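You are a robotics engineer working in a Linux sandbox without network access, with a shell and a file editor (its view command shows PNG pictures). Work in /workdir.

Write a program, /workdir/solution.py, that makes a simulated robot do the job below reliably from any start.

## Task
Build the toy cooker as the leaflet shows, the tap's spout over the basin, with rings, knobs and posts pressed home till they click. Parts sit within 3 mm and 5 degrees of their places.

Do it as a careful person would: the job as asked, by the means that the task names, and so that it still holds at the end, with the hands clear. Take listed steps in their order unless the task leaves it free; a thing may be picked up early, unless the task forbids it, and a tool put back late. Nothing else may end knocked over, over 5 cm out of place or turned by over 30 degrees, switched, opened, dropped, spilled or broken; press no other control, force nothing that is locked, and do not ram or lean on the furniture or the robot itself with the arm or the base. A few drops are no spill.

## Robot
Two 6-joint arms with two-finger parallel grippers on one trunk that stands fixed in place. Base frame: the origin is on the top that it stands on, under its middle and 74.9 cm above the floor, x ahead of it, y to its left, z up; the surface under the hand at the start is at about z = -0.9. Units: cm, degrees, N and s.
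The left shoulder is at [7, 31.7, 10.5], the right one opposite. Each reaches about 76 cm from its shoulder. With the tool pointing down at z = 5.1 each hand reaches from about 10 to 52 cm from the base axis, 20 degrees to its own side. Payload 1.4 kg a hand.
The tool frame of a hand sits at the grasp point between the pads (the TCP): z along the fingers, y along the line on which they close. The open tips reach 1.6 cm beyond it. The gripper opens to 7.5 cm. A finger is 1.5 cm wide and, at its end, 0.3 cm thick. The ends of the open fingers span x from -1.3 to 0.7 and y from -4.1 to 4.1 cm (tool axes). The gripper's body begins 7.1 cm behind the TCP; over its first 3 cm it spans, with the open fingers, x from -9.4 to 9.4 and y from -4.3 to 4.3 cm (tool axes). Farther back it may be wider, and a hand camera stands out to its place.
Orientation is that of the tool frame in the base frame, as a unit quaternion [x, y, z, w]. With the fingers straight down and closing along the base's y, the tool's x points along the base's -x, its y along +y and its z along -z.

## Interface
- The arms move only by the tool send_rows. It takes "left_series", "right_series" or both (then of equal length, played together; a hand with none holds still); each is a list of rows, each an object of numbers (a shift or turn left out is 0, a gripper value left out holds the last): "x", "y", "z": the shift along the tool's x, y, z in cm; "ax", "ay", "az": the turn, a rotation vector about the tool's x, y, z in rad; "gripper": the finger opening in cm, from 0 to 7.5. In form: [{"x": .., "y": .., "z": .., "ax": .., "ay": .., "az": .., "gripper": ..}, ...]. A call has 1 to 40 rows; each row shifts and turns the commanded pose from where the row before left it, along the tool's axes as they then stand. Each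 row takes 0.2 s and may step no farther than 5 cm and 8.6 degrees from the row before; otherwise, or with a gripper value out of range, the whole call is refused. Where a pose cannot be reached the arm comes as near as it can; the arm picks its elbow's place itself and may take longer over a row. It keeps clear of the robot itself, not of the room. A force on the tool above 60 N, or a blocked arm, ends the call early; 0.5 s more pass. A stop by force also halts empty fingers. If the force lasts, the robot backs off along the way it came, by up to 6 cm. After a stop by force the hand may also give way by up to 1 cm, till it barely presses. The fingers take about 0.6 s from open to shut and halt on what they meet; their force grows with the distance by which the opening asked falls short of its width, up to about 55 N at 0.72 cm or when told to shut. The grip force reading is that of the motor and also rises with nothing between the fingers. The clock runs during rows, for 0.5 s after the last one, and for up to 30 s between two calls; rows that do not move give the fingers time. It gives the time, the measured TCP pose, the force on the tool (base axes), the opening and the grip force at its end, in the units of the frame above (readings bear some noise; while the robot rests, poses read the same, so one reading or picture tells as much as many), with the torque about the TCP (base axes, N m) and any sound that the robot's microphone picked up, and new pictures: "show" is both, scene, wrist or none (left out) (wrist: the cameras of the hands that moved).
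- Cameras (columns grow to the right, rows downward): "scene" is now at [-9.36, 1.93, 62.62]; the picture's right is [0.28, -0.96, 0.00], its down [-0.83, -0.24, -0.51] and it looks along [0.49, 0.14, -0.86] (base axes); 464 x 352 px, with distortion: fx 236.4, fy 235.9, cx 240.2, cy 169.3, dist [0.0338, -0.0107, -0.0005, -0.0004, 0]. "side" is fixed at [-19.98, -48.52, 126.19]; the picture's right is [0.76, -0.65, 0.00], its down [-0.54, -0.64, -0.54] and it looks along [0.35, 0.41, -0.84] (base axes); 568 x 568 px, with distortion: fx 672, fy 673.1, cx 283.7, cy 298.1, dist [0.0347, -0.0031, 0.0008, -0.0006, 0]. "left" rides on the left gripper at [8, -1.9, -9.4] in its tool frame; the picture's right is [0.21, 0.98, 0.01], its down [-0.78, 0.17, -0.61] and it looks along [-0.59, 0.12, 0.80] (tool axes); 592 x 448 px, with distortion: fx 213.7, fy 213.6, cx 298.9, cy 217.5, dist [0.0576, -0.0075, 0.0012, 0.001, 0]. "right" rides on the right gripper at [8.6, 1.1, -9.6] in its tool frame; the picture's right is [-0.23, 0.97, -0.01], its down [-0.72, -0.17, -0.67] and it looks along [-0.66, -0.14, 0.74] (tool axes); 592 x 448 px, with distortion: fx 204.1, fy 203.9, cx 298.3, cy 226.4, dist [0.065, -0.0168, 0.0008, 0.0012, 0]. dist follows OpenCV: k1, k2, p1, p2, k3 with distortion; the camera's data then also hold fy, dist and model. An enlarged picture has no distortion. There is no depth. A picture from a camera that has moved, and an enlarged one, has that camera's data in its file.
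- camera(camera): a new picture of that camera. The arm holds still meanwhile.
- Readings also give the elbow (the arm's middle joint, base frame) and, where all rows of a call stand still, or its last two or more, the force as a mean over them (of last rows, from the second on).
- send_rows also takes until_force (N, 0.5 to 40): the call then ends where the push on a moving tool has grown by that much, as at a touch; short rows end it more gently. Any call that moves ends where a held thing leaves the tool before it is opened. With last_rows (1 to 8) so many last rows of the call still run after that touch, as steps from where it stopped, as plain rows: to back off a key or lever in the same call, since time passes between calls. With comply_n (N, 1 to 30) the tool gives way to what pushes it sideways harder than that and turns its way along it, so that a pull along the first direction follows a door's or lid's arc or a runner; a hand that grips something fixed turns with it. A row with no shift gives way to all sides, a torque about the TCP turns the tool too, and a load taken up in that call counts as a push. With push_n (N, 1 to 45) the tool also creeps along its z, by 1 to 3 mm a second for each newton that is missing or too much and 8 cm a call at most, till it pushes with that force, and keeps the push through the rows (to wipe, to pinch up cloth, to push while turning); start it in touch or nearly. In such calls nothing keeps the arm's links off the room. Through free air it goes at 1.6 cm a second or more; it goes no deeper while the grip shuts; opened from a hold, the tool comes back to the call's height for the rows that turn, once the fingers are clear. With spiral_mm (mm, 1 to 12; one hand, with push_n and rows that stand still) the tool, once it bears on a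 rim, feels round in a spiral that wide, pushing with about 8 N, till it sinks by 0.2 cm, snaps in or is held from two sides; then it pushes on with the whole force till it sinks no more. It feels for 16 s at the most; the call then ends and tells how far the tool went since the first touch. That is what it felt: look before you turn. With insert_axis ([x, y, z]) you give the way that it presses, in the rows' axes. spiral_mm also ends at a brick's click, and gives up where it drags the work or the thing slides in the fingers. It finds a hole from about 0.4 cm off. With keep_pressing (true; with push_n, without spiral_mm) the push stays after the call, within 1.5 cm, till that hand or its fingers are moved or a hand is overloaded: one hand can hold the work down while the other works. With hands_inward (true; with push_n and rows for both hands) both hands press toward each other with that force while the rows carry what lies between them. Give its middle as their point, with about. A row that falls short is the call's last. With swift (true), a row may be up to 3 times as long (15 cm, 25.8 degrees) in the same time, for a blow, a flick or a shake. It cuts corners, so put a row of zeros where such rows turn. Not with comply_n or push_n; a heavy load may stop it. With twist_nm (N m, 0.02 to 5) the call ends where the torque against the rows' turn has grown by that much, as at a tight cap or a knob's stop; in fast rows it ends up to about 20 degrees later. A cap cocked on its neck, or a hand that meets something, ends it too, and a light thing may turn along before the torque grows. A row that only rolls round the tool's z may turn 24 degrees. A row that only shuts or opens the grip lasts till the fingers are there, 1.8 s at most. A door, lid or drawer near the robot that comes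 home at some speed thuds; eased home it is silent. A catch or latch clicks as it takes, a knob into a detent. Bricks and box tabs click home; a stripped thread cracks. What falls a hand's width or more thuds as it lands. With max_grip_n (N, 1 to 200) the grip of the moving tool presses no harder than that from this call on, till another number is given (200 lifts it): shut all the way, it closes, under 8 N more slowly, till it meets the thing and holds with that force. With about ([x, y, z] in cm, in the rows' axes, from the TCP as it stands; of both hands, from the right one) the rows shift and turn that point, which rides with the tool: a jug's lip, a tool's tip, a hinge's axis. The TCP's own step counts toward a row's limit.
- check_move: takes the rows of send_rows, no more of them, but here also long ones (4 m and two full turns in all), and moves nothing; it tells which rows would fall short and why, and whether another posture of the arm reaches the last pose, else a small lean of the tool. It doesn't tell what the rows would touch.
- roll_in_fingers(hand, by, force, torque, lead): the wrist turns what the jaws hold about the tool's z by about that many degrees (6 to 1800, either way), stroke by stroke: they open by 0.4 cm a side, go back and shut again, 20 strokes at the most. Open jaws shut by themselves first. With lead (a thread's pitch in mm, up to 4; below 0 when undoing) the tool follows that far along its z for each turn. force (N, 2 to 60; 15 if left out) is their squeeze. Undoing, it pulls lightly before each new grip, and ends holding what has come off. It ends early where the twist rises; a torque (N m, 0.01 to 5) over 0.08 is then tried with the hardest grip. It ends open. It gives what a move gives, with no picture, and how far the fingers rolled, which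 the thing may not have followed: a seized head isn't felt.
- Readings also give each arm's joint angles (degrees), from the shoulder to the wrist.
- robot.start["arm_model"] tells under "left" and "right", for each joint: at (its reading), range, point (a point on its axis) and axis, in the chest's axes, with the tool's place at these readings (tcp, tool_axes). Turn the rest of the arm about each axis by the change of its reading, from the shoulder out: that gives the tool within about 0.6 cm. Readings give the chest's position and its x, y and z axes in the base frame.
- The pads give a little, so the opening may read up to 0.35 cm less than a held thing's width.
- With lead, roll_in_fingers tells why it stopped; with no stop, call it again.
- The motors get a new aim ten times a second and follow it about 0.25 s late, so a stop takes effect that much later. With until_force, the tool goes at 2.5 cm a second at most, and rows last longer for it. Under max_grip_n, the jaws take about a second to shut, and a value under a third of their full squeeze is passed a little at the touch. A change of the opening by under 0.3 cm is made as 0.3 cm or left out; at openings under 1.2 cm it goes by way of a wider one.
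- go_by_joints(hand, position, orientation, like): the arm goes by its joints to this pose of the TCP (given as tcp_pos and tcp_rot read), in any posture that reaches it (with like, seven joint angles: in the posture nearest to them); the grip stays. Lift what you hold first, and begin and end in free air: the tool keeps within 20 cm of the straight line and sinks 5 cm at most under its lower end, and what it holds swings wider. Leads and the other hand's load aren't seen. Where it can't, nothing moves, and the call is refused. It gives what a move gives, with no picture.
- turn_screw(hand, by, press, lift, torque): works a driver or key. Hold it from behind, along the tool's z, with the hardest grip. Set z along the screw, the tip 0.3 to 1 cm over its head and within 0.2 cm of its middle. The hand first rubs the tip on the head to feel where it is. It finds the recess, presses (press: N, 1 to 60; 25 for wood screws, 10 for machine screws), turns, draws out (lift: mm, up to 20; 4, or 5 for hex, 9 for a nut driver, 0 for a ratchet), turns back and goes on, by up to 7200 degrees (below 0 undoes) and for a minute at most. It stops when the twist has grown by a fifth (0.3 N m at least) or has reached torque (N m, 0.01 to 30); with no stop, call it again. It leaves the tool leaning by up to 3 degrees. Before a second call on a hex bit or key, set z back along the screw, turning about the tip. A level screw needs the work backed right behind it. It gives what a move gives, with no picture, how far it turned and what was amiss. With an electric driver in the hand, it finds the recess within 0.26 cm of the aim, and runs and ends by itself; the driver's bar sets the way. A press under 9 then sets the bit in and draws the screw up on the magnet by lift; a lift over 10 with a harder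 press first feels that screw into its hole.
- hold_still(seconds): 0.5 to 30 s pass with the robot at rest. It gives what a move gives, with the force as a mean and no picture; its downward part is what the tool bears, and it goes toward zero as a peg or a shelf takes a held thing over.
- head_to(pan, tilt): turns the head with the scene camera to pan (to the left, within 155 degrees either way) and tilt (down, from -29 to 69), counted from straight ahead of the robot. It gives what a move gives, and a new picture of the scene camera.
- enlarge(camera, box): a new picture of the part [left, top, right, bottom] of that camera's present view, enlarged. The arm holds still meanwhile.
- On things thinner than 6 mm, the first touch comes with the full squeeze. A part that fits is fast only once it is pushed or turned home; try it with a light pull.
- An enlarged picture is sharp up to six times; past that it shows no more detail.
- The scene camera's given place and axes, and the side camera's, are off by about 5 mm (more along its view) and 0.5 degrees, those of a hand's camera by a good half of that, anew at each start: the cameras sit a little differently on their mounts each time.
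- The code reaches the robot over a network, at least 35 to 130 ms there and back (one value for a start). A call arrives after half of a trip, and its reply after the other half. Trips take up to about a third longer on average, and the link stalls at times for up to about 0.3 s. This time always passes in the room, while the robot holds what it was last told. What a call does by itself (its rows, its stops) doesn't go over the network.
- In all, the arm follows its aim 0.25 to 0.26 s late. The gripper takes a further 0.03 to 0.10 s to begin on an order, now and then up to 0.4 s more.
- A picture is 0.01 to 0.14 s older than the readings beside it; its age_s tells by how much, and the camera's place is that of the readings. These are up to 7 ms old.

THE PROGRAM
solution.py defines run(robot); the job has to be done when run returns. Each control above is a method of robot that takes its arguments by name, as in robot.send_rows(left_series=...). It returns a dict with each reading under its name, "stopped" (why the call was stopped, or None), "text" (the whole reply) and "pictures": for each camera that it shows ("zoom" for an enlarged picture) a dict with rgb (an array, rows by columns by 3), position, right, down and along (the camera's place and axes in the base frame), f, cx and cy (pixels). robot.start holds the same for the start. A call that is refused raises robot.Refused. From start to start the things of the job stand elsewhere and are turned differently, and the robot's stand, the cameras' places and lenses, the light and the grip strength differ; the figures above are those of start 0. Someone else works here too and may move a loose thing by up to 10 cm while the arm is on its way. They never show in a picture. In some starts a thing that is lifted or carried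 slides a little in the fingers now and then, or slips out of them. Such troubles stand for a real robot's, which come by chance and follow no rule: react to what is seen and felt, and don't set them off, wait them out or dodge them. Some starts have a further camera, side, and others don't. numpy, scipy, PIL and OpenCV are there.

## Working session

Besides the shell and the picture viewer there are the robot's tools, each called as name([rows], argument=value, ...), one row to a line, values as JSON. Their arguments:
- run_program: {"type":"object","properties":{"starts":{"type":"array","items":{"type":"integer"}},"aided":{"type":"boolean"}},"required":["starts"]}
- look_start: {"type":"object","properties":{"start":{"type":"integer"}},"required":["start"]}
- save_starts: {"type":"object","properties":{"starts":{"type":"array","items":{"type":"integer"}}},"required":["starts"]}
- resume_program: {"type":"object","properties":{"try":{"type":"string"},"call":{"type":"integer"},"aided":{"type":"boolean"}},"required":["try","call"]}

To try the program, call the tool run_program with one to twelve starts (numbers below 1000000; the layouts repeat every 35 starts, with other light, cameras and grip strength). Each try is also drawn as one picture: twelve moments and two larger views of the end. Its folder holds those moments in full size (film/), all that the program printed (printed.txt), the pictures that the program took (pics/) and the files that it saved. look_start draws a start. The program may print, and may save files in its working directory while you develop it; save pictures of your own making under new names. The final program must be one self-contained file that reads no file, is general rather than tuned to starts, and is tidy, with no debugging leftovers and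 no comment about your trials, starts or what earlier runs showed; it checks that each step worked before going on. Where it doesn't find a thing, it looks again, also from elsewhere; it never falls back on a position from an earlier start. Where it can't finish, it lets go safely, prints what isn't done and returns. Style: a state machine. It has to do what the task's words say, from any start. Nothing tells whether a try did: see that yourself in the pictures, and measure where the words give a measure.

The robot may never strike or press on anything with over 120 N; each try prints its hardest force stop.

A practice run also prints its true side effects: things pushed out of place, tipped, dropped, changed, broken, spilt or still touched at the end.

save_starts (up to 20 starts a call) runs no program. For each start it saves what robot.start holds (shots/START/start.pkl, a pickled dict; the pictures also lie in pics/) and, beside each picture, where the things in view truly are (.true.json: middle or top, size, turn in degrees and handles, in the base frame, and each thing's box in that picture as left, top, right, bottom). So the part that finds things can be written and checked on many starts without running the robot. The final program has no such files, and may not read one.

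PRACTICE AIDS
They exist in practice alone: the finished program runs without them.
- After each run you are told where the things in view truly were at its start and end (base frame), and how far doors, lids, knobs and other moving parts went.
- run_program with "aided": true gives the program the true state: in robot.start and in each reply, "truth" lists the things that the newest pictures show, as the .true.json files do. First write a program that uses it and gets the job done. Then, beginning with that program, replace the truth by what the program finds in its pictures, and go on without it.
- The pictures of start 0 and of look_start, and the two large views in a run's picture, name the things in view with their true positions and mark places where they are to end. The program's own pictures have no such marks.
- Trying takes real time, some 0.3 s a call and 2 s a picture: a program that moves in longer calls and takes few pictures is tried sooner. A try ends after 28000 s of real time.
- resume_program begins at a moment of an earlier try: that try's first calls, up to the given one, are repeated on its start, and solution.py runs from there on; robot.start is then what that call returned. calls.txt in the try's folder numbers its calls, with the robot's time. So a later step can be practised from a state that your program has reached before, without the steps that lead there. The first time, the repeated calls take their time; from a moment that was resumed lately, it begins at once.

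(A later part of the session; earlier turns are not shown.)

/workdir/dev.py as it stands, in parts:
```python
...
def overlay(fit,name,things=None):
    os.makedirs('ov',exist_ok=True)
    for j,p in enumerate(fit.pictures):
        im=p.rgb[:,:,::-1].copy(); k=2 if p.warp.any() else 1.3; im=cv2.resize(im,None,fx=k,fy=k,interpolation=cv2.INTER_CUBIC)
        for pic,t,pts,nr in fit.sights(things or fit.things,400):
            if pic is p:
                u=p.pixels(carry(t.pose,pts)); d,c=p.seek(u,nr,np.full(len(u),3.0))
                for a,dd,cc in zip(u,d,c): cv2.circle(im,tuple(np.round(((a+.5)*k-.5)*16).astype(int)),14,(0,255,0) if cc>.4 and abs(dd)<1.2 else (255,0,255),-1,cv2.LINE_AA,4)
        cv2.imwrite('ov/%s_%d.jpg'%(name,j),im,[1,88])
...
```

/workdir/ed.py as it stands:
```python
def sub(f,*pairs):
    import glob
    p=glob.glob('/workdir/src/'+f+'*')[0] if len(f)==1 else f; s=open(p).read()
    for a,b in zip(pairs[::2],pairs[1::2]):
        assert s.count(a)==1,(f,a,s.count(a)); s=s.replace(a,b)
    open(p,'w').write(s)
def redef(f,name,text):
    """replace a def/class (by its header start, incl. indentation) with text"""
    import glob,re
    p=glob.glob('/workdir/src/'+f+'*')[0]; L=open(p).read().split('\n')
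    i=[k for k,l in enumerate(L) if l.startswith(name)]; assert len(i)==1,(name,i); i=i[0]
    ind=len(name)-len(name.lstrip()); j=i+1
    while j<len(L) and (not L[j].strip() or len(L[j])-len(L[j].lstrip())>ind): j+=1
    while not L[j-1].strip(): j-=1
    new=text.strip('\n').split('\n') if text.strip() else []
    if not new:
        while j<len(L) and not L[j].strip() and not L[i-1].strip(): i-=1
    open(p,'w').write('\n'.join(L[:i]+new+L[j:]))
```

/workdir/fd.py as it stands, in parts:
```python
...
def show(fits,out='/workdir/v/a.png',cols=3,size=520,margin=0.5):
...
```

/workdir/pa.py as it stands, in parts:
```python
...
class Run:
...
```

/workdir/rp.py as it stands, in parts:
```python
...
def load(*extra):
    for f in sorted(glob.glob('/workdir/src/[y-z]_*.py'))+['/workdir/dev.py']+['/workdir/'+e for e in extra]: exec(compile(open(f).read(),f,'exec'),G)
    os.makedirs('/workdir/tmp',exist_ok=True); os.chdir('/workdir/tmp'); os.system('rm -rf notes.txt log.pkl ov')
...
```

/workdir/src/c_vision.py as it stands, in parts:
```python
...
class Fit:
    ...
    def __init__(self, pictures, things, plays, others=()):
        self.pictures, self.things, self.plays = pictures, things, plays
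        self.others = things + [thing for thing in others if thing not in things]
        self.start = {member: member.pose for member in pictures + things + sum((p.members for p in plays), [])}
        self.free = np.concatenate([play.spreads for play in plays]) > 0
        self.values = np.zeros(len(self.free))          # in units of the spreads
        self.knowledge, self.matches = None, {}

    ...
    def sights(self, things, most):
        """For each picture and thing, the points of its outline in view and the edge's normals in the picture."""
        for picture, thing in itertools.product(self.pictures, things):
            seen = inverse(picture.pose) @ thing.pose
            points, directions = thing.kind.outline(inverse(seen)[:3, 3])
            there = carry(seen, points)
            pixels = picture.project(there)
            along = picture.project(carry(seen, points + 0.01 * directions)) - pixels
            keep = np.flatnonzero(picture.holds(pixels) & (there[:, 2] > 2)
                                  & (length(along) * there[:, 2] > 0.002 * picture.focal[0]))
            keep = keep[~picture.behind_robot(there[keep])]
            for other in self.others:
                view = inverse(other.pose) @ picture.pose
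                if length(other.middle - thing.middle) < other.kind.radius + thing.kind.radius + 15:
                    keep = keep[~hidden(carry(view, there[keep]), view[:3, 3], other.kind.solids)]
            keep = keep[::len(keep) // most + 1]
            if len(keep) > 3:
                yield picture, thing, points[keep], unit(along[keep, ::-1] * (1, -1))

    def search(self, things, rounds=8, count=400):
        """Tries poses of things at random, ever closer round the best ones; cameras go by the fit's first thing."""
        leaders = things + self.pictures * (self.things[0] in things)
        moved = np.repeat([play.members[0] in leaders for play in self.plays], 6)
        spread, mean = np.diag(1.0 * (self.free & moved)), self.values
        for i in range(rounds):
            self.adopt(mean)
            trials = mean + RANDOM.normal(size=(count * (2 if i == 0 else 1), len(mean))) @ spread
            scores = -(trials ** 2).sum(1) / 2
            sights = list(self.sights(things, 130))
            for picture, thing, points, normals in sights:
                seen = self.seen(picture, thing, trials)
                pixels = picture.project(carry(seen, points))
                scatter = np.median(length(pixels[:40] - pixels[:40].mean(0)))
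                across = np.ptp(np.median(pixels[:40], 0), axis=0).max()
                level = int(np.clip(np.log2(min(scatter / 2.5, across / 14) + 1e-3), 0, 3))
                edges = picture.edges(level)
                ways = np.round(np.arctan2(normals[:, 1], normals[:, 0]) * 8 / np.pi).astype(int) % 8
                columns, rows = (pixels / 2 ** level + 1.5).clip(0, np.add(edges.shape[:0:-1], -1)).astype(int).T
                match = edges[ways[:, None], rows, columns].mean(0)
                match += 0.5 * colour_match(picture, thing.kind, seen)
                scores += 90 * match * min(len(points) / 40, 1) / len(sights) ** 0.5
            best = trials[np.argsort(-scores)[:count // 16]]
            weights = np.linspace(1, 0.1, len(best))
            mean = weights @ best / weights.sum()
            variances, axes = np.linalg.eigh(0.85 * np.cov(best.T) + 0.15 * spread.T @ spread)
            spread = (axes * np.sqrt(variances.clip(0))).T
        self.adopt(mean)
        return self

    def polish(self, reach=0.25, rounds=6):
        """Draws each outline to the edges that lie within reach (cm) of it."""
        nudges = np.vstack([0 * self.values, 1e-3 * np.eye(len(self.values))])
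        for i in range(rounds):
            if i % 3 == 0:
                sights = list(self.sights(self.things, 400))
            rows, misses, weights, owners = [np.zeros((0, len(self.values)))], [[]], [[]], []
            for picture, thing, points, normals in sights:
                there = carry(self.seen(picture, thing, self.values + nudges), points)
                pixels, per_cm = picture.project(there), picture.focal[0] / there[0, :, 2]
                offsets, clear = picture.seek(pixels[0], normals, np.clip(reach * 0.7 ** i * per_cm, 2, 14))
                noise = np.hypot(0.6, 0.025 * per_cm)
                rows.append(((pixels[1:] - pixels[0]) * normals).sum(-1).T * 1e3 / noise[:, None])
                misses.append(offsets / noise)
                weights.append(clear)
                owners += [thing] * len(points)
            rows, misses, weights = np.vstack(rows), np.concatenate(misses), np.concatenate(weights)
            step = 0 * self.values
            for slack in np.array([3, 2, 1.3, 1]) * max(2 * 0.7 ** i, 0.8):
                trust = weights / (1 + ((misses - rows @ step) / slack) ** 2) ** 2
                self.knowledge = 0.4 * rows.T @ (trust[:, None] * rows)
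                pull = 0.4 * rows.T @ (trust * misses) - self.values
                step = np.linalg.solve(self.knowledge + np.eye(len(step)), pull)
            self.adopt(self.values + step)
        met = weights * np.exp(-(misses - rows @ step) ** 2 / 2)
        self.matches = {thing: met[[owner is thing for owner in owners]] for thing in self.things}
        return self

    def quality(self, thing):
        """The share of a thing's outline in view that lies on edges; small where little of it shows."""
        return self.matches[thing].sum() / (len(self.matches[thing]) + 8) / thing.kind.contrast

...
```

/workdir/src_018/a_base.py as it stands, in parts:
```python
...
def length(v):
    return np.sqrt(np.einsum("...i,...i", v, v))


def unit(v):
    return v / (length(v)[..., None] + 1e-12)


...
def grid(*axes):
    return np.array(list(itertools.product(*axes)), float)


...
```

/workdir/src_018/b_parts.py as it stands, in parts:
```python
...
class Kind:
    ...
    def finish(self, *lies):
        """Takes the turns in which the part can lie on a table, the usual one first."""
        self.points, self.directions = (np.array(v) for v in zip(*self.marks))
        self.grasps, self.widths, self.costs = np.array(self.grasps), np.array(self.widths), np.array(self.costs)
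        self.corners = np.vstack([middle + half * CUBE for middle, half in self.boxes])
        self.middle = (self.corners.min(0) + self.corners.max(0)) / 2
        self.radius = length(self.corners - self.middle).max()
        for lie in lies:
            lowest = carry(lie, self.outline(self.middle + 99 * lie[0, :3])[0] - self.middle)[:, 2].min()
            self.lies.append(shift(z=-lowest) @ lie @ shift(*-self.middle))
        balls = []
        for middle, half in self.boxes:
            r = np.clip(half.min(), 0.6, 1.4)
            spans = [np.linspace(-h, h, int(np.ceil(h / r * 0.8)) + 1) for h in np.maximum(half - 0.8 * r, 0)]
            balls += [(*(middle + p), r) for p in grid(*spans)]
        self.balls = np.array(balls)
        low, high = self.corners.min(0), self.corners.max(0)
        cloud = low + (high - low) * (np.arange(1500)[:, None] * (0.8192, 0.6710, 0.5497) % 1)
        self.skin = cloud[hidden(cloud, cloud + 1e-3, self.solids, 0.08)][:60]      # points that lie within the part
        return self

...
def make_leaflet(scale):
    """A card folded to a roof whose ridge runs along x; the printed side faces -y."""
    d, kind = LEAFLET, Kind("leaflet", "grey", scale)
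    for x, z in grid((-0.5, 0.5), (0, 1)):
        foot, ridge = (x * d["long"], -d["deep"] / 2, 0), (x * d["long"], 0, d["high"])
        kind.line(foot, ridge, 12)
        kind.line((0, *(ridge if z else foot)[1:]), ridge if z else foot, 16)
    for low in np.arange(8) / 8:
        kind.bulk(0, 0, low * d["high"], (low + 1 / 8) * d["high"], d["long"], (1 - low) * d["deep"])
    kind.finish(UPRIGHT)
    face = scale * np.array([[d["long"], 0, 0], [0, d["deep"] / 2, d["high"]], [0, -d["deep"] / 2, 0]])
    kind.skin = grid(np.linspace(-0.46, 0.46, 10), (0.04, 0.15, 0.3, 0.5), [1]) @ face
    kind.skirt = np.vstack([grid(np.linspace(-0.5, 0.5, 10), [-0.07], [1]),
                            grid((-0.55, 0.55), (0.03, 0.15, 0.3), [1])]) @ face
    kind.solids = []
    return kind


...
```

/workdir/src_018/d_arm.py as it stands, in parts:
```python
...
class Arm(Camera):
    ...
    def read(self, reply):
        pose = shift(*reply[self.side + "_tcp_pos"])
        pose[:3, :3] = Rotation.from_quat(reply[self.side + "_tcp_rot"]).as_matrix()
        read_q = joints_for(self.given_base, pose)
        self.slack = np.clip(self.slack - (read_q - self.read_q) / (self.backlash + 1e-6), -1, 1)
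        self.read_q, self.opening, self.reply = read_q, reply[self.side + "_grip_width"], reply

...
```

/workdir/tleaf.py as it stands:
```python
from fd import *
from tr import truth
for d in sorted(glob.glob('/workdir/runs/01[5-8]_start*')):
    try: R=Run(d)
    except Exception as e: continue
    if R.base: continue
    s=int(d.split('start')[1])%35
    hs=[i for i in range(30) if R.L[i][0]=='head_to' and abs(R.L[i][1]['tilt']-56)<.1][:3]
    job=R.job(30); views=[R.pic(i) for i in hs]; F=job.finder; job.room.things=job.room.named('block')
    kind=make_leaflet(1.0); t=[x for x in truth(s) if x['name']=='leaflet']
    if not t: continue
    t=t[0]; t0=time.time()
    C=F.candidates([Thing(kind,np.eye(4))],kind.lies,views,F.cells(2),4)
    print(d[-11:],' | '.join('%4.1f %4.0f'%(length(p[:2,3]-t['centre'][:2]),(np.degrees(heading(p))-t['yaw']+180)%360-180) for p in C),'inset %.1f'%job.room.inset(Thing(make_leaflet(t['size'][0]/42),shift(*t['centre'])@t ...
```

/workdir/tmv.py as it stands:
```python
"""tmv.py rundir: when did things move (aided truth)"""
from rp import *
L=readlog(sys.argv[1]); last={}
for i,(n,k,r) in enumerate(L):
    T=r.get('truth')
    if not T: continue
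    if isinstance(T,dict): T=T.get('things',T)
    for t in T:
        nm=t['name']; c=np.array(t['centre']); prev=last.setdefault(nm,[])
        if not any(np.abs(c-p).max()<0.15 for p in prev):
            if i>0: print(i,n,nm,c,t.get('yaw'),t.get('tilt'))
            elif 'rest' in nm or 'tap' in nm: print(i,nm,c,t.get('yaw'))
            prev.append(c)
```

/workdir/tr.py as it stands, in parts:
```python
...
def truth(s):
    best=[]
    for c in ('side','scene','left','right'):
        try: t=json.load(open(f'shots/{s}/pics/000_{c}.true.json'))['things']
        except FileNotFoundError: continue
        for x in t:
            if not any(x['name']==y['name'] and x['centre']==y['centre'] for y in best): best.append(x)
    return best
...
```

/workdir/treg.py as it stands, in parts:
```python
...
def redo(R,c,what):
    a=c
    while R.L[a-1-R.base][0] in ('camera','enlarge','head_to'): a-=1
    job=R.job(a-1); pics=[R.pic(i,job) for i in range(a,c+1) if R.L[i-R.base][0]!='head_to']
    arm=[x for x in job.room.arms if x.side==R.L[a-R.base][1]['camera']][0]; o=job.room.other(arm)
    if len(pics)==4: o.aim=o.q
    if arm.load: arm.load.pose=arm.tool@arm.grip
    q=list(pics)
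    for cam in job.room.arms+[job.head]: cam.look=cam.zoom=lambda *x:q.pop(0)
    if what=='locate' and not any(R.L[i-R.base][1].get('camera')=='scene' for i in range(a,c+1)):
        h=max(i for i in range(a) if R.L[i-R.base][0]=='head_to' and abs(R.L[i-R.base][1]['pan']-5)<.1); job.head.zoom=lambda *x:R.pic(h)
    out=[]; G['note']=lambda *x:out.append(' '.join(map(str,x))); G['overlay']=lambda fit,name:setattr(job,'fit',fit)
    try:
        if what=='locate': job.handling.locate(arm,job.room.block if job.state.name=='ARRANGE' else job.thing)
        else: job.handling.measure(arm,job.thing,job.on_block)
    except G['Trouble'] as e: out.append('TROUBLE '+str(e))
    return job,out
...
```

```bash
cd /workdir && cat tr.py; python3 -c "
from tr import truth
print([x['name'] for x in truth(16)])"; grep -n "01\[" tleaf.py; ls runs/018_start51/st | head -3
```

```text
import json,glob,pickle,numpy as np
def truth(s):
    best=[]
    for c in ('side','scene','left','right'):
        try: t=json.load(open(f'shots/{s}/pics/000_{c}.true.json'))['things']
        except FileNotFoundError: continue
        for x in t:
            if not any(x['name']==y['name'] and x['centre']==y['centre'] for y in best): best.append(x)
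    return best
if __name__=='__main__':
    for s in range(35):
        T=truth(s)
        g=lambda n:[x for x in T if x['name']==n]
        f=lambda x:'(%.0f,%.0f)'%tuple(x['centre'][:2])
        fy=lambda x:'(%.0f,%.0f,%.0f)'%(*x['centre'][:2],x['yaw'])
        print(s,'blk',*[fy(x) for x in g('toy cooker block')],'rest',*[fy(x) for x in g('parts rest')],'tap',*[fy(x)+str(x['tilt']) for x in g('toy tap')],'plk',*[fy(x) for x in g('red toy plank')],'bas',*[f(x) for x in g('toy sink basin')],'rng',*[f(x) for x in g('toy hob ring')],'rk',*[f(x) for x in g('red toy knob')],'bk',*[f(x) for x in g('blue toy knob')], len(T))
['toy cooker block', 'toy sink basin', 'toy tap', 'tiled back board', 'red toy plank', 'toy hob ring', 'toy hob ring', 'red toy knob', 'red toy knob', 'blue toy knob', 'grooved post', 'grooved post', 'parts rest', 'leaflet', 'pencil case']
3:for d in sorted(glob.glob('/workdir/runs/01[5-8]_start*')):
0000_PARK.pkl
0008_ORIENT.pkl
0021_CALIBRATE.pkl
```

```bash
cd /workdir && sed -i "s#f'shots/#f'/workdir/shots/#" tr.py && python3 tleaf.py 2>&1 | tail -45
```

```text
015_start12  0.6    3 | 65.8  -93 | 20.7 -177 | 63.5  -93 inset 3.4 0.3
015_start27  1.1   -2 | 19.1  178 |  9.4   -2 | 45.7  178 inset 2.5 0.3
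/015_start4  0.6    2 | 19.6 -178 | 64.8   98 | 39.6 -178 inset 4.9 0.3
/015_start5  3.7   -6 | 21.7  174 | 55.9 -102 | 10.6    6 inset 2.0 0.3
016_start36  1.5    1 | 10.5    1 | 37.1 -167 | 10.8 -179 inset 2.7 0.3
016_start37 66.0   88 |  2.5   -8 | 53.9 -176 | 65.8   88 inset 5.2 0.3
016_start41  2.4    0 | 65.6  -96 | 37.1 -180 | 63.9  -96 inset 2.1 0.3
016_start61  1.6    4 | 51.9 -176 | 62.0 -176 | 48.2  -92 inset 10.6 0.3
016_start65 50.3 -172 |  4.9    8 | 58.4 -172 |  5.6   -4 inset 4.5 0.3
018_start38  1.1   -5 | 19.9  175 |  9.3    7 | 63.6   91 inset 2.6 0.3
018_start39  0.6    2 | 17.7 -178 | 37.7 -178 | 64.1   98 inset 6.6 0.3
018_start40  0.4   -6 | 19.7  174 | 14.9    6 | 57.2 -102 inset 4.5 0.3
018_start44  0.5   -1 | 20.2  179 | 53.8  179 | 16.5   11 inset 3.8 0.3
018_start45  1.5   -4 | 63.9   92 | 55.2  -88 | 65.5   92 inset 6.8 0.3
018_start46  0.8   -3 | 58.2   93 | 61.2   93 | 37.8  177 inset 4.2 0.3
018_start48  2.1   -3 | 21.8  177 | 69.2  -99 | 11.1   -3 inset 2.6 0.3
018_start49  2.2   -4 | 18.7  176 | 56.3   92 | 41.4  176 inset 3.7 0.3
018_start50  2.2    6 | 40.1 -174 | 20.8 -174 | 50.1 -174 inset 1.7 0.3
018_start51  9.0   23 | 49.2 -169 |  1.5   -1 | 44.2 -169 inset 12.5 0.3
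```

```bash
cd /workdir && python3 - <<'E'
from ed import *
sub('b','(0.04, 0.15, 0.3, 0.5), [1])','(0.03, 0.08, 0.16, 0.3), [1])')
E
python3 tleaf.py 2>&1 | tail -45
```

```text
015_start12  0.6    3 | 65.8  -93 | 20.7 -177 | 63.5  -93 inset 3.4 0.3
015_start27  1.1   -2 | 19.1  178 | 45.7  178 |  9.4   -2 inset 2.5 0.2
/015_start4  0.6    2 | 19.6 -178 | 39.6 -178 | 49.6 -178 inset 4.9 0.2
/015_start5  2.4   -6 | 20.7 -174 |  6.3    6 | 22.0  174 inset 2.0 0.3
016_start36  1.5    1 | 18.9 -179 | 11.9   85 | 10.8 -179 inset 2.7 0.2
016_start37 66.0   88 | 65.6   88 | 53.9 -176 | 40.0  172 inset 5.2 0.2
016_start41  0.6    0 | 65.6  -96 | 37.1 -180 | 63.9  -96 inset 2.1 0.2
016_start61  1.6    4 | 48.1 -176 | 56.3 -176 | 18.6 -176 inset 10.6 0.2
016_start65 50.3 -172 |  2.9    8 | 58.4 -172 | 40.2 -172 inset 4.5 0.2
018_start38  1.1   -5 | 19.9  175 |  9.3    7 | 63.6   91 inset 2.6 0.3
018_start39  0.6    2 | 18.0 -178 | 37.7 -178 | 47.6 -166 inset 6.6 0.2
018_start40  0.4   -6 | 19.7  174 | 59.1 -102 | 66.5   90 inset 4.5 0.3
018_start44  0.5   -1 | 20.2  179 | 53.8  179 | 36.6  179 inset 3.8 0.2
018_start45  1.5   -4 | 63.9   92 | 55.2  -88 | 65.5   92 inset 6.8 0.2
018_start46  0.8   -3 | 61.2   93 | 58.2   93 | 40.1 -171 inset 4.2 0.2
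018_start48  2.1   -3 | 20.0  177 | 69.2  -99 | 51.5   81 inset 2.6 0.3
018_start49  1.4   -4 | 18.7  176 | 37.5  176 | 38.0  176 inset 3.7 0.2
018_start50  2.2    6 | 20.8 -174 | 40.1 -174 | 50.1 -174 inset 1.7 0.2
018_start51  9.0   23 | 49.2 -169 |  1.5   -1 | 44.2 -169 inset 12.5 0.2
```

```bash
cd /workdir && python3 - <<'E'
from ed import *
sub('b','''    kind.skin = grid(np.linspace(-0.46, 0.46, 10), (0.03, 0.08, 0.16, 0.3), [1]) @ face
''','''    kind.skin = grid(np.linspace(-0.46, 0.46, 10), (0.04, 0.15, 0.3, 0.5), [1]) @ face
    kind.skin = np.vstack([kind.skin, kind.skin * (0.8, 1, 0)])         # the card also hides the table under it
''')
E
python3 tleaf.py 2>&1 | tail -45
```

```text
015_start12  0.6    3 | 12.7    3 | 16.1  159 | 40.0   15 inset 3.4 0.3
015_start27  1.1   -2 |  9.4   -2 |  8.7  -26 | 19.1  178 inset 2.5 0.3
/015_start4  0.6    2 |  9.6    2 | 41.1  -22 | 11.1   86 inset 4.9 0.3
/015_start5  1.7   -6 | 12.5    6 | 17.8  162 | 14.8  -54 inset 2.0 0.4
016_start36  1.5    1 | 10.5    1 | 11.9   85 | 14.8 -155 inset 2.7 0.3
016_start37  0.6   -8 | 14.0  -80 | 15.0  160 | 11.1    4 inset 5.2 0.3
016_start41  0.6    0 |  8.6   12 | 17.7  156 | 43.3  -24 inset 2.1 0.3
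016_start61  1.6    4 |  9.3   28 | 11.8    4 |  4.3   40 inset 10.6 0.3
016_start65  0.9   -4 | 18.5    8 | 10.3   -4 | 15.7 -160 inset 4.5 0.3
018_start38  0.9   -5 |  9.3    7 | 24.7   19 | 11.9  -89 inset 2.6 0.4
018_start39  2.5    2 |  9.6    2 | 10.7  -22 | 10.2   86 inset 6.6 0.3
018_start40  0.4   -6 | 13.0    6 | 13.0  -78 | 30.7    6 inset 4.5 0.4
018_start44  0.5   -1 | 10.7   -1 | 21.9  167 | 20.5   11 inset 3.8 0.3
018_start45  1.5   -4 | 14.9   92 | 13.9   -4 | 22.7   -4 inset 6.8 0.3
018_start46  0.8   -3 | 12.5    9 |  6.4  -39 |  9.2  177 inset 4.2 0.3
018_start48  2.1   -3 | 11.1   -3 | 36.6   -3 |  6.3 -159 inset 2.6 0.4
018_start49  2.2   -4 | 10.0    8 | 10.8   -4 | 12.6  176 inset 3.7 0.3
018_start50  2.2    6 | 10.5    6 | 18.7    6 |  8.4  -30 inset 1.7 0.3
018_start51  9.0   23 |  1.5   -1 | 15.9   -1 |  9.2   -1 inset 12.5 0.3
```

```bash
cd /workdir && python3 - <<'E'
from ed import *
sub('c','''                yield picture, thing, points[keep], unit(along[keep, ::-1] * (1, -1))
''','''                across = abs(directions[keep, thing.kind.lengthwise]) < 0.7
                yield picture, thing, points[keep], unit(along[keep, ::-1] * (1, -1)), across
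''',
'''        """For each picture and thing, the points of its outline in view and the edge's normals in the picture."""''',
'''        """For each picture and thing: the outline's points in view, their normals, and which run across the thing."""''',
'''            for picture, thing, points, normals in sights:
                seen = self.seen''','''            for picture, thing, points, normals, _ in sights:
                seen = self.seen''',
'''            for picture, thing, points, normals in sights:
                there = carry''','''            for picture, thing, points, normals, _ in sights:
                there = carry''',
'''        self.matches = {thing: met[[owner is thing for owner in owners]] for thing in self.things}
''','''        across = np.concatenate([np.zeros(0, bool)] + [sight[-1] for sight in sights])
        for thing in self.things:
            own = np.array([owner is thing for owner in owners], bool)
            self.matches[thing], self.ends[thing] = met[own], met[own & across]
''',
'''self.knowledge, self.matches = None, {}''','''self.knowledge, self.matches, self.ends = None, {}, {}''')
for f in ('dev.py','fd.py'):
    s=open(f).read().replace('pts,nr in f','pts,nr,_ac in f'); open(f,'w').write(s)
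E
cat > tq.py <<'E'
from treg import *
out=[]
for d in sorted(glob.glob('/workdir/runs/018*'))[int(sys.argv[1])::2]:
    R=Run(d); seen=set()
    for l in open(d+'/notes.txt'):
        w=l.split()
        if len(w)>2 and w[2] in('locate','measure'):
            c=int(w[0][1:])
            if c in seen: continue
            seen.add(c)
            job,o=redo(R,c,w[2]); f=job.fit
            for t in f.things: out.append((d[-2:],c,w[2],t.kind.name,t.place,t is job.thing,f.quality(t),len(f.matches[t]),f.ends[t].sum(),len(f.ends[t])))
pickle.dump(out,open('/workdir/tmp/tq%s.pkl'%sys.argv[1],'wb'))
E
(python3 tq.py 0 & python3 tq.py 1; wait) 2>&1 | tail -5
./py <<'E'
import pickle,numpy as np,collections
o=pickle.load(open('/workdir/tmp/tq0.pkl','rb'))+pickle.load(open('/workdir/tmp/tq1.pkl','rb'))
g=collections.defaultdict(list)
for r in o: g[r[2],r[3],r[4]].append(r)
for k,v in sorted(g.items(),key=str):
    ratio=np.array([((r[8]+4*r[6])/(r[9]+4))/max(r[6],.01) for r in v]); i=np.argsort(ratio)[:3]
    print(k,len(v),'q %.2f'%np.median([r[6] for r in v]),'n',int(np.median([r[9] for r in v])),'ratio %.2f'%np.median(ratio),[(v[j][0],v[j][1],round(float(v[j][6]),2),v[j][9],round(float(ratio[j]),2)) for j in i])
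E
```

```text
    sights = list(self.sights(things, 130))
  File "/workdir/src/c_vision.py", line 220, in sights
    across = abs(directions[keep, thing.kind.lengthwise]) < 0.7
                                  ^^^^^^^^^^^^^^^^^^^^^
AttributeError: 'Kind' object has no attribute 'lengthwise'Traceback (most recent call last):
  File "<stdin>", line 2, in <module>
FileNotFoundError: [Errno 2] No such file or directory: '/workdir/tmp/tq0.pkl'
```

```bash
cd /workdir && python3 - <<'E'
from ed import *
sub('b','''        self.radius = length(self.corners - self.middle).max()
''','''        self.radius, self.lengthwise = length(self.corners - self.middle).max(), np.ptp(self.corners, axis=0).argmax()
''')
E
(python3 tq.py 0 & python3 tq.py 1; wait) 2>&1 | tail -5
cat > tq2.py <<'E'
import pickle,numpy as np,collections
o=pickle.load(open('/workdir/tmp/tq0.pkl','rb'))+pickle.load(open('/workdir/tmp/tq1.pkl','rb'))
g=collections.defaultdict(list)
for r in o: g[r[2],r[3],r[4]].append(r)
for k,v in sorted(g.items(),key=str):
    ratio=np.array([((r[8]+4*r[6])/(r[9]+4))/max(r[6],.01) for r in v]); i=np.argsort(ratio)[:3]
    print(*k,len(v),'q %.2f'%np.median([r[6] for r in v]),'n',int(np.median([r[9] for r in v])),'ratio %.2f'%np.median(ratio),*['| %s:%d q%.2f n%d r%.2f'%(v[j][0],v[j][1],v[j][6],v[j][9],ratio[j]) for j in i])
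E
python3 tq2.py
```

```text
          ~~~~^^^^^^^^^^
  File "/workdir/treg.py", line 8, in redo
    arm=[x for x in job.room.arms if x.side==R.L[a-R.base][1]['camera']][0]; o=job.room.other(arm)
                                             ~~~~~~~~~~~~~~~~^^^^^^^^^^
KeyError: 'camera'Traceback (most recent call last):
  File "/workdir/tq2.py", line 2, in <module>
    o=pickle.load(open('/workdir/tmp/tq0.pkl','rb'))+pickle.load(open('/workdir/tmp/tq1.pkl','rb'))
                  ~~~~^^^^^^^^^^^^^^^^^^^^^^^^^^^^^
FileNotFoundError: [Errno 2] No such file or directory: '/workdir/tmp/tq0.pkl'
```

```bash
cd /workdir && python3 - <<'E'
from ed import *
sub('treg.py',"""    job=R.job(a-1);""","""    while R.L[a-R.base][1].get('camera','scene')=='scene': a+=1
    job=R.job(a-1);""")
E
(python3 tq.py 0 & python3 tq.py 1; wait) 2>&1 | tail -5; python3 tq2.py
```

```text
locate basin socket 2 q 0.80 n 122 ratio 1.07 | 40:1151 q0.81 n129 r1.06 | 40:1144 q0.79 n116 r1.09
locate basin table 22 q 0.79 n 59 ratio 1.08 | 38:89 q0.81 n57 r1.02 | 48:122 q0.81 n62 r1.04 | 51:128 q0.81 n58 r1.04
locate block table 29 q 0.76 n 118 ratio 1.10 | 50:172 q0.83 n105 r0.96 | 48:263 q0.78 n198 r0.96 | 48:269 q0.82 n189 r0.99
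locate blue knob table 14 q 0.65 n 33 ratio 1.20 | 48:519 q0.67 n34 r1.15 | 48:515 q0.65 n34 r1.16 | 44:601 q0.64 n34 r1.16
locate plank socket 1 q 0.37 n 60 ratio 0.37 | 44:919 q0.37 n60 r0.37
locate plank table 12 q 0.85 n 16 ratio 1.01 | 44:845 q0.53 n18 r0.18 | 50:134 q0.53 n15 r0.21 | 44:841 q0.57 n14 r0.22
locate post rest 60 q 0.81 n 71 ratio 0.65 | 51:734 q0.68 n50 r0.40 | 44:658 q0.82 n28 r0.52 | 45:514 q0.72 n12 r0.52
locate red knob table 24 q 0.65 n 33 ratio 1.20 | 44:557 q0.44 n23 r1.06 | 44:513 q0.64 n35 r1.11 | 44:517 q0.65 n35 r1.12
locate rest table 42 q 0.68 n 89 ratio 1.19 | 44:786 q0.86 n87 r1.00 | 44:780 q0.87 n116 r1.00 | 45:640 q0.83 n84 r1.01
locate ring table 24 q 0.74 n 70 ratio 1.07 | 51:310 q0.72 n70 r0.97 | 44:410 q0.75 n70 r0.98 | 44:414 q0.73 n70 r0.98
locate tap socket 8 q 0.81 n 135 ratio 0.76 | 40:892 q0.83 n115 r0.66 | 40:471 q0.83 n123 r0.67 | 40:887 q0.81 n141 r0.71
locate tap table 32 q 0.75 n 69 ratio 0.72 | 50:306 q0.45 n71 r0.54 | 48:174 q0.72 n67 r0.66 | 50:302 q0.52 n72 r0.66
measure basin hand 36 q 0.75 n 162 ratio 1.04 | 40:1264 q0.72 n186 r0.96 | 49:154 q0.62 n92 r0.98 | 40:1196 q0.75 n190 r0.98
measure basin home 3 q 0.70 n 150 ratio 1.10 | 40:1126 q0.70 n150 r1.09 | 40:1129 q0.72 n150 r1.10 | 40:1123 q0.65 n147 r1.11
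measure basin socket 10 q 0.82 n 139 ratio 1.03 | 39:197 q0.82 n140 r1.00 | 51:170 q0.83 n139 r1.01 | 44:248 q0.83 n139 r1.01
measure block table 255 q 0.80 n 95 ratio 1.02 | 51:372 q0.76 n83 r0.80 | 48:483 q0.61 n60 r0.82 | 38:339 q0.74 n111 r0.86
measure blue knob hand 12 q 0.65 n 60 ratio 1.11 | 45:471 q0.53 n59 r1.04 | 40:733 q0.71 n66 r1.05 | 45:467 q0.53 n58 r1.06
measure blue knob socket 6 q 0.68 n 87 ratio 1.12 | 45:497 q0.56 n81 r1.07 | 51:617 q0.70 n88 r1.08 | 48:554 q0.69 n89 r1.12
measure board hand 12 q 0.75 n 54 ratio 1.00 | 44:828 q0.76 n11 r0.69 | 38:673 q0.70 n82 r0.71 | 38:678 q0.70 n82 r0.76
measure board home 1 q 0.00 n 0 ratio 0.00 | 38:760 q0.00 n0 r0.00
measure board socket 4 q 0.67 n 0 ratio 1.00 | 45:685 q0.68 n0 r1.00 | 48:768 q0.66 n0 r1.00 | 44:833 q0.64 n0 r1.00
measure plank hand 12 q 0.70 n 58 ratio 1.03 | 44:860 q0.40 n71 r0.12 | 44:880 q0.41 n53 r0.15 | 44:856 q0.41 n71 r0.17
measure plank socket 5 q 0.71 n 75 ratio 0.89 | 44:885 q0.32 n82 r0.31 | 44:904 q0.13 n129 r0.87 | 38:752 q0.82 n44 r0.89
measure post hand 21 q 0.81 n 73 ratio 0.93 | 40:791 q0.72 n65 r0.81 | 48:587 q0.84 n71 r0.84 | 40:836 q0.80 n73 r0.87
measure post home 68 q 0.71 n 29 ratio 0.70 | 38:732 q0.00 n0 r0.00 | 38:746 q0.00 n0 r0.00 | 38:728 q0.00 n0 r0.00
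measure post socket 9 q 0.78 n 58 ratio 0.78 | 45:562 q0.81 n28 r0.67 | 45:624 q0.78 n28 r0.68 | 40:863 q0.76 n62 r0.68
measure red knob hand 27 q 0.62 n 46 ratio 1.12 | 48:487 q0.65 n64 r1.06 | 51:425 q0.68 n62 r1.08 | 40:641 q0.64 n46 r1.08
measure red knob socket 12 q 0.69 n 77 ratio 1.13 | 51:444 q0.71 n87 r1.09 | 48:457 q0.69 n88 r1.10 | 45:373 q0.72 n88 r1.11
measure ring hand 24 q 0.77 n 171 ratio 1.04 | 40:590 q0.71 n168 r0.99 | 48:389 q0.75 n172 r1.02 | 38:282 q0.77 n171 r1.02
measure ring socket 12 q 0.79 n 182 ratio 1.04 | 51:344 q0.74 n189 r1.02 | 40:564 q0.82 n176 r1.02 | 45:273 q0.77 n173 r1.03
measure tap hand 39 q 0.80 n 156 ratio 0.73 | 40:1085 q0.67 n156 r0.62 | 40:1079 q0.73 n145 r0.64 | 40:1105 q0.58 n112 r0.65
measure tap home 3 q 0.67 n 163 ratio 0.70 | 40:872 q0.71 n163 r0.69 | 40:1410 q0.16 n164 r0.70 | 48:820 q0.67 n98 r0.77
measure tap socket 7 q 0.78 n 153 ratio 0.81 | 45:214 q0.78 n122 r0.75 | 44:396 q0.79 n182 r0.78 | 40:510 q0.79 n188 r0.79
```

```bash
cd /workdir && python3 - <<'E'
from ed import *
redef('c','    def quality','''
    def quality(self, thing):
        """The share of a thing's outline in view that lies on edges; small where little shows or its ends are off."""
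        share = self.matches[thing].sum() / (len(self.matches[thing]) + 8)
        ends = (self.ends[thing].sum() + 3 * share) / (len(self.ends[thing]) + 3)
        return min(share, 2 * ends) / thing.kind.contrast
''')
E
grep -n "plank" runs/018_start50/notes.txt | head -12 | cut -c1-130; python3 tmv.py 018_start50 | head; python3 treg.py 018_start44 locate plank;  python3 treg.py 018_start50 locate plank; grep -h "FOUND plank" runs/01[5-8]*/notes.txt | awk '{print $(NF-3)}' | tr '\n' ' '
```

```text
37:[71 20]   look plank [ 42.57 -12.14] 0.65
38:[71 20] FOUND plank [ 42.05 -12.26] 0.65 [0. 0. 1.]
86:[127 65] STAND [0. 0.] 45 3.2308271756945817 0 ['plank']
88:[130 66] locate plank q 0.64 c 0.65 [ 0.25  0.28 -0.07  0.    0.   -0.33] ['0.64']
89:[134 66] locate plank q 0.53 c 0.65 [0.09 0.15 0.04 0.   0.   0.05] ['0.53']
206:[325 96] confirm plank 0.06
212:[334 97]   recall plank 0.01
213:[335 98]   look plank [20.68 56.65] 0.67
214:[335 98] FOUND plank [21.   56.92] 0.67 [0. 0. 1.]
44 841 plank plank q 0.58 c 0.72 =>  plank q 0.20 c 0.73 [-1.89 -0.2 -0.11 0. 0. -0. ] ['0.20'] | plank q 0.72 c 0.75 [-2.33 3.98 -0.12 0. 0. 0.03] ['0.72']
44 845 plank plank q 0.53 c 0.75 =>  plank q 0.15 c 0.78 [-2.21 -0.23 -0.06 0. 0. 0.16] ['0.15'] | plank q 0.57 c 0.77 [-2.64 3.87 -0.07 0. 0. 0.15] ['0.57']
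44 919 plank plank q 0.11 c 0.11 =>  plank q 0.11 c 0.11 [-0. 0.1 0.03 -0.02 -0.13 0.65] ['0.76', '0.11'] | plank q 0.22 c 0.16 [ 0.85 0.9 -0.23 3.77 -1.91 -0.34] ['0.76', '0.22'] | TROUBLE the plank is not where it was
50 130 plank plank q 0.64 c 0.65 =>  plank q 0.57 c 0.68 [ 0.25 0.28 -0.07 0. 0. -0.33] ['0.57']
50 134 plank plank q 0.53 c 0.65 =>  plank q 0.18 c 0.70 [ 0.31 -0. -0.03 0. 0. -0.27] ['0.18'] | plank q 0.39 c 0.82 [ 0.14 -3.27 -0.02 0. 0. -0.27] ['0.39'] | TROUBLE the plank is not where it was
0.62 0.66 0.65 0.60 0.64 0.61 0.61 0.64 0.54 0.62 0.63 0.63 0.77 0.59 0.62 0.63 [ 0.66 0.61 0.64 0.72 0.65 0.67 0.62 Traceback (most recent call last):
  File "/workdir/tmv.py", line 3, in <module>
    L=readlog(sys.argv[1]); last={}
  File "/workdir/rp.py", line 5, in readlog
    with open(d+'/log.pkl','rb') as f:
         ~~~~^^^^^^^^^^^^^^^^^^^
FileNotFoundError: [Errno 2] No such file or directory: '018_start50/log.pkl'
```

```bash
cd /workdir && python3 tmv.py runs/018_start50 | head -8; ./py <<'E'
from treg import *
fs=[]
for d,c in (('018_start44',841),('018_start44',845),('018_start50',130),('018_start50',134)):
    R=Run(d); job,o=redo(R,c,'locate'); fs.append(job.fit); print(o[-1])
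show(fs,cols=4,size=350)
E
```

```text
0 toy tap [13.  44.7  0.2] -5.0
0 parts rest [43.4 51.9  0.5] -89.0
104 send_rows ball of twine [74.3 68.9  2.8] -82.0 0
129 send_rows red toy plank [42.4 -6.4  0.2] -93.0 0
130 enlarge red toy plank [42.5 -5.2  0.2] -93.0 0
131 send_rows red toy plank [42.5 -5.   0.2] -93.0 0
137 send_rows red toy plank [42.5 -5.   1.6] -93.0 1
138 send_rows red toy plank [42.4 -5.   3.5] -93.0 1
locate plank q 0.72 c 0.75 [-2.33  3.98 -0.12  0.    0.    0.03] ['0.72']
locate plank q 0.57 c 0.77 [-2.64  3.87 -0.07  0.    0.    0.15] ['0.57']
locate plank q 0.58 c 0.68 [ 0.25  0.28 -0.07  0.    0.   -0.33] ['0.58']
TROUBLE the plank is not where it was
```

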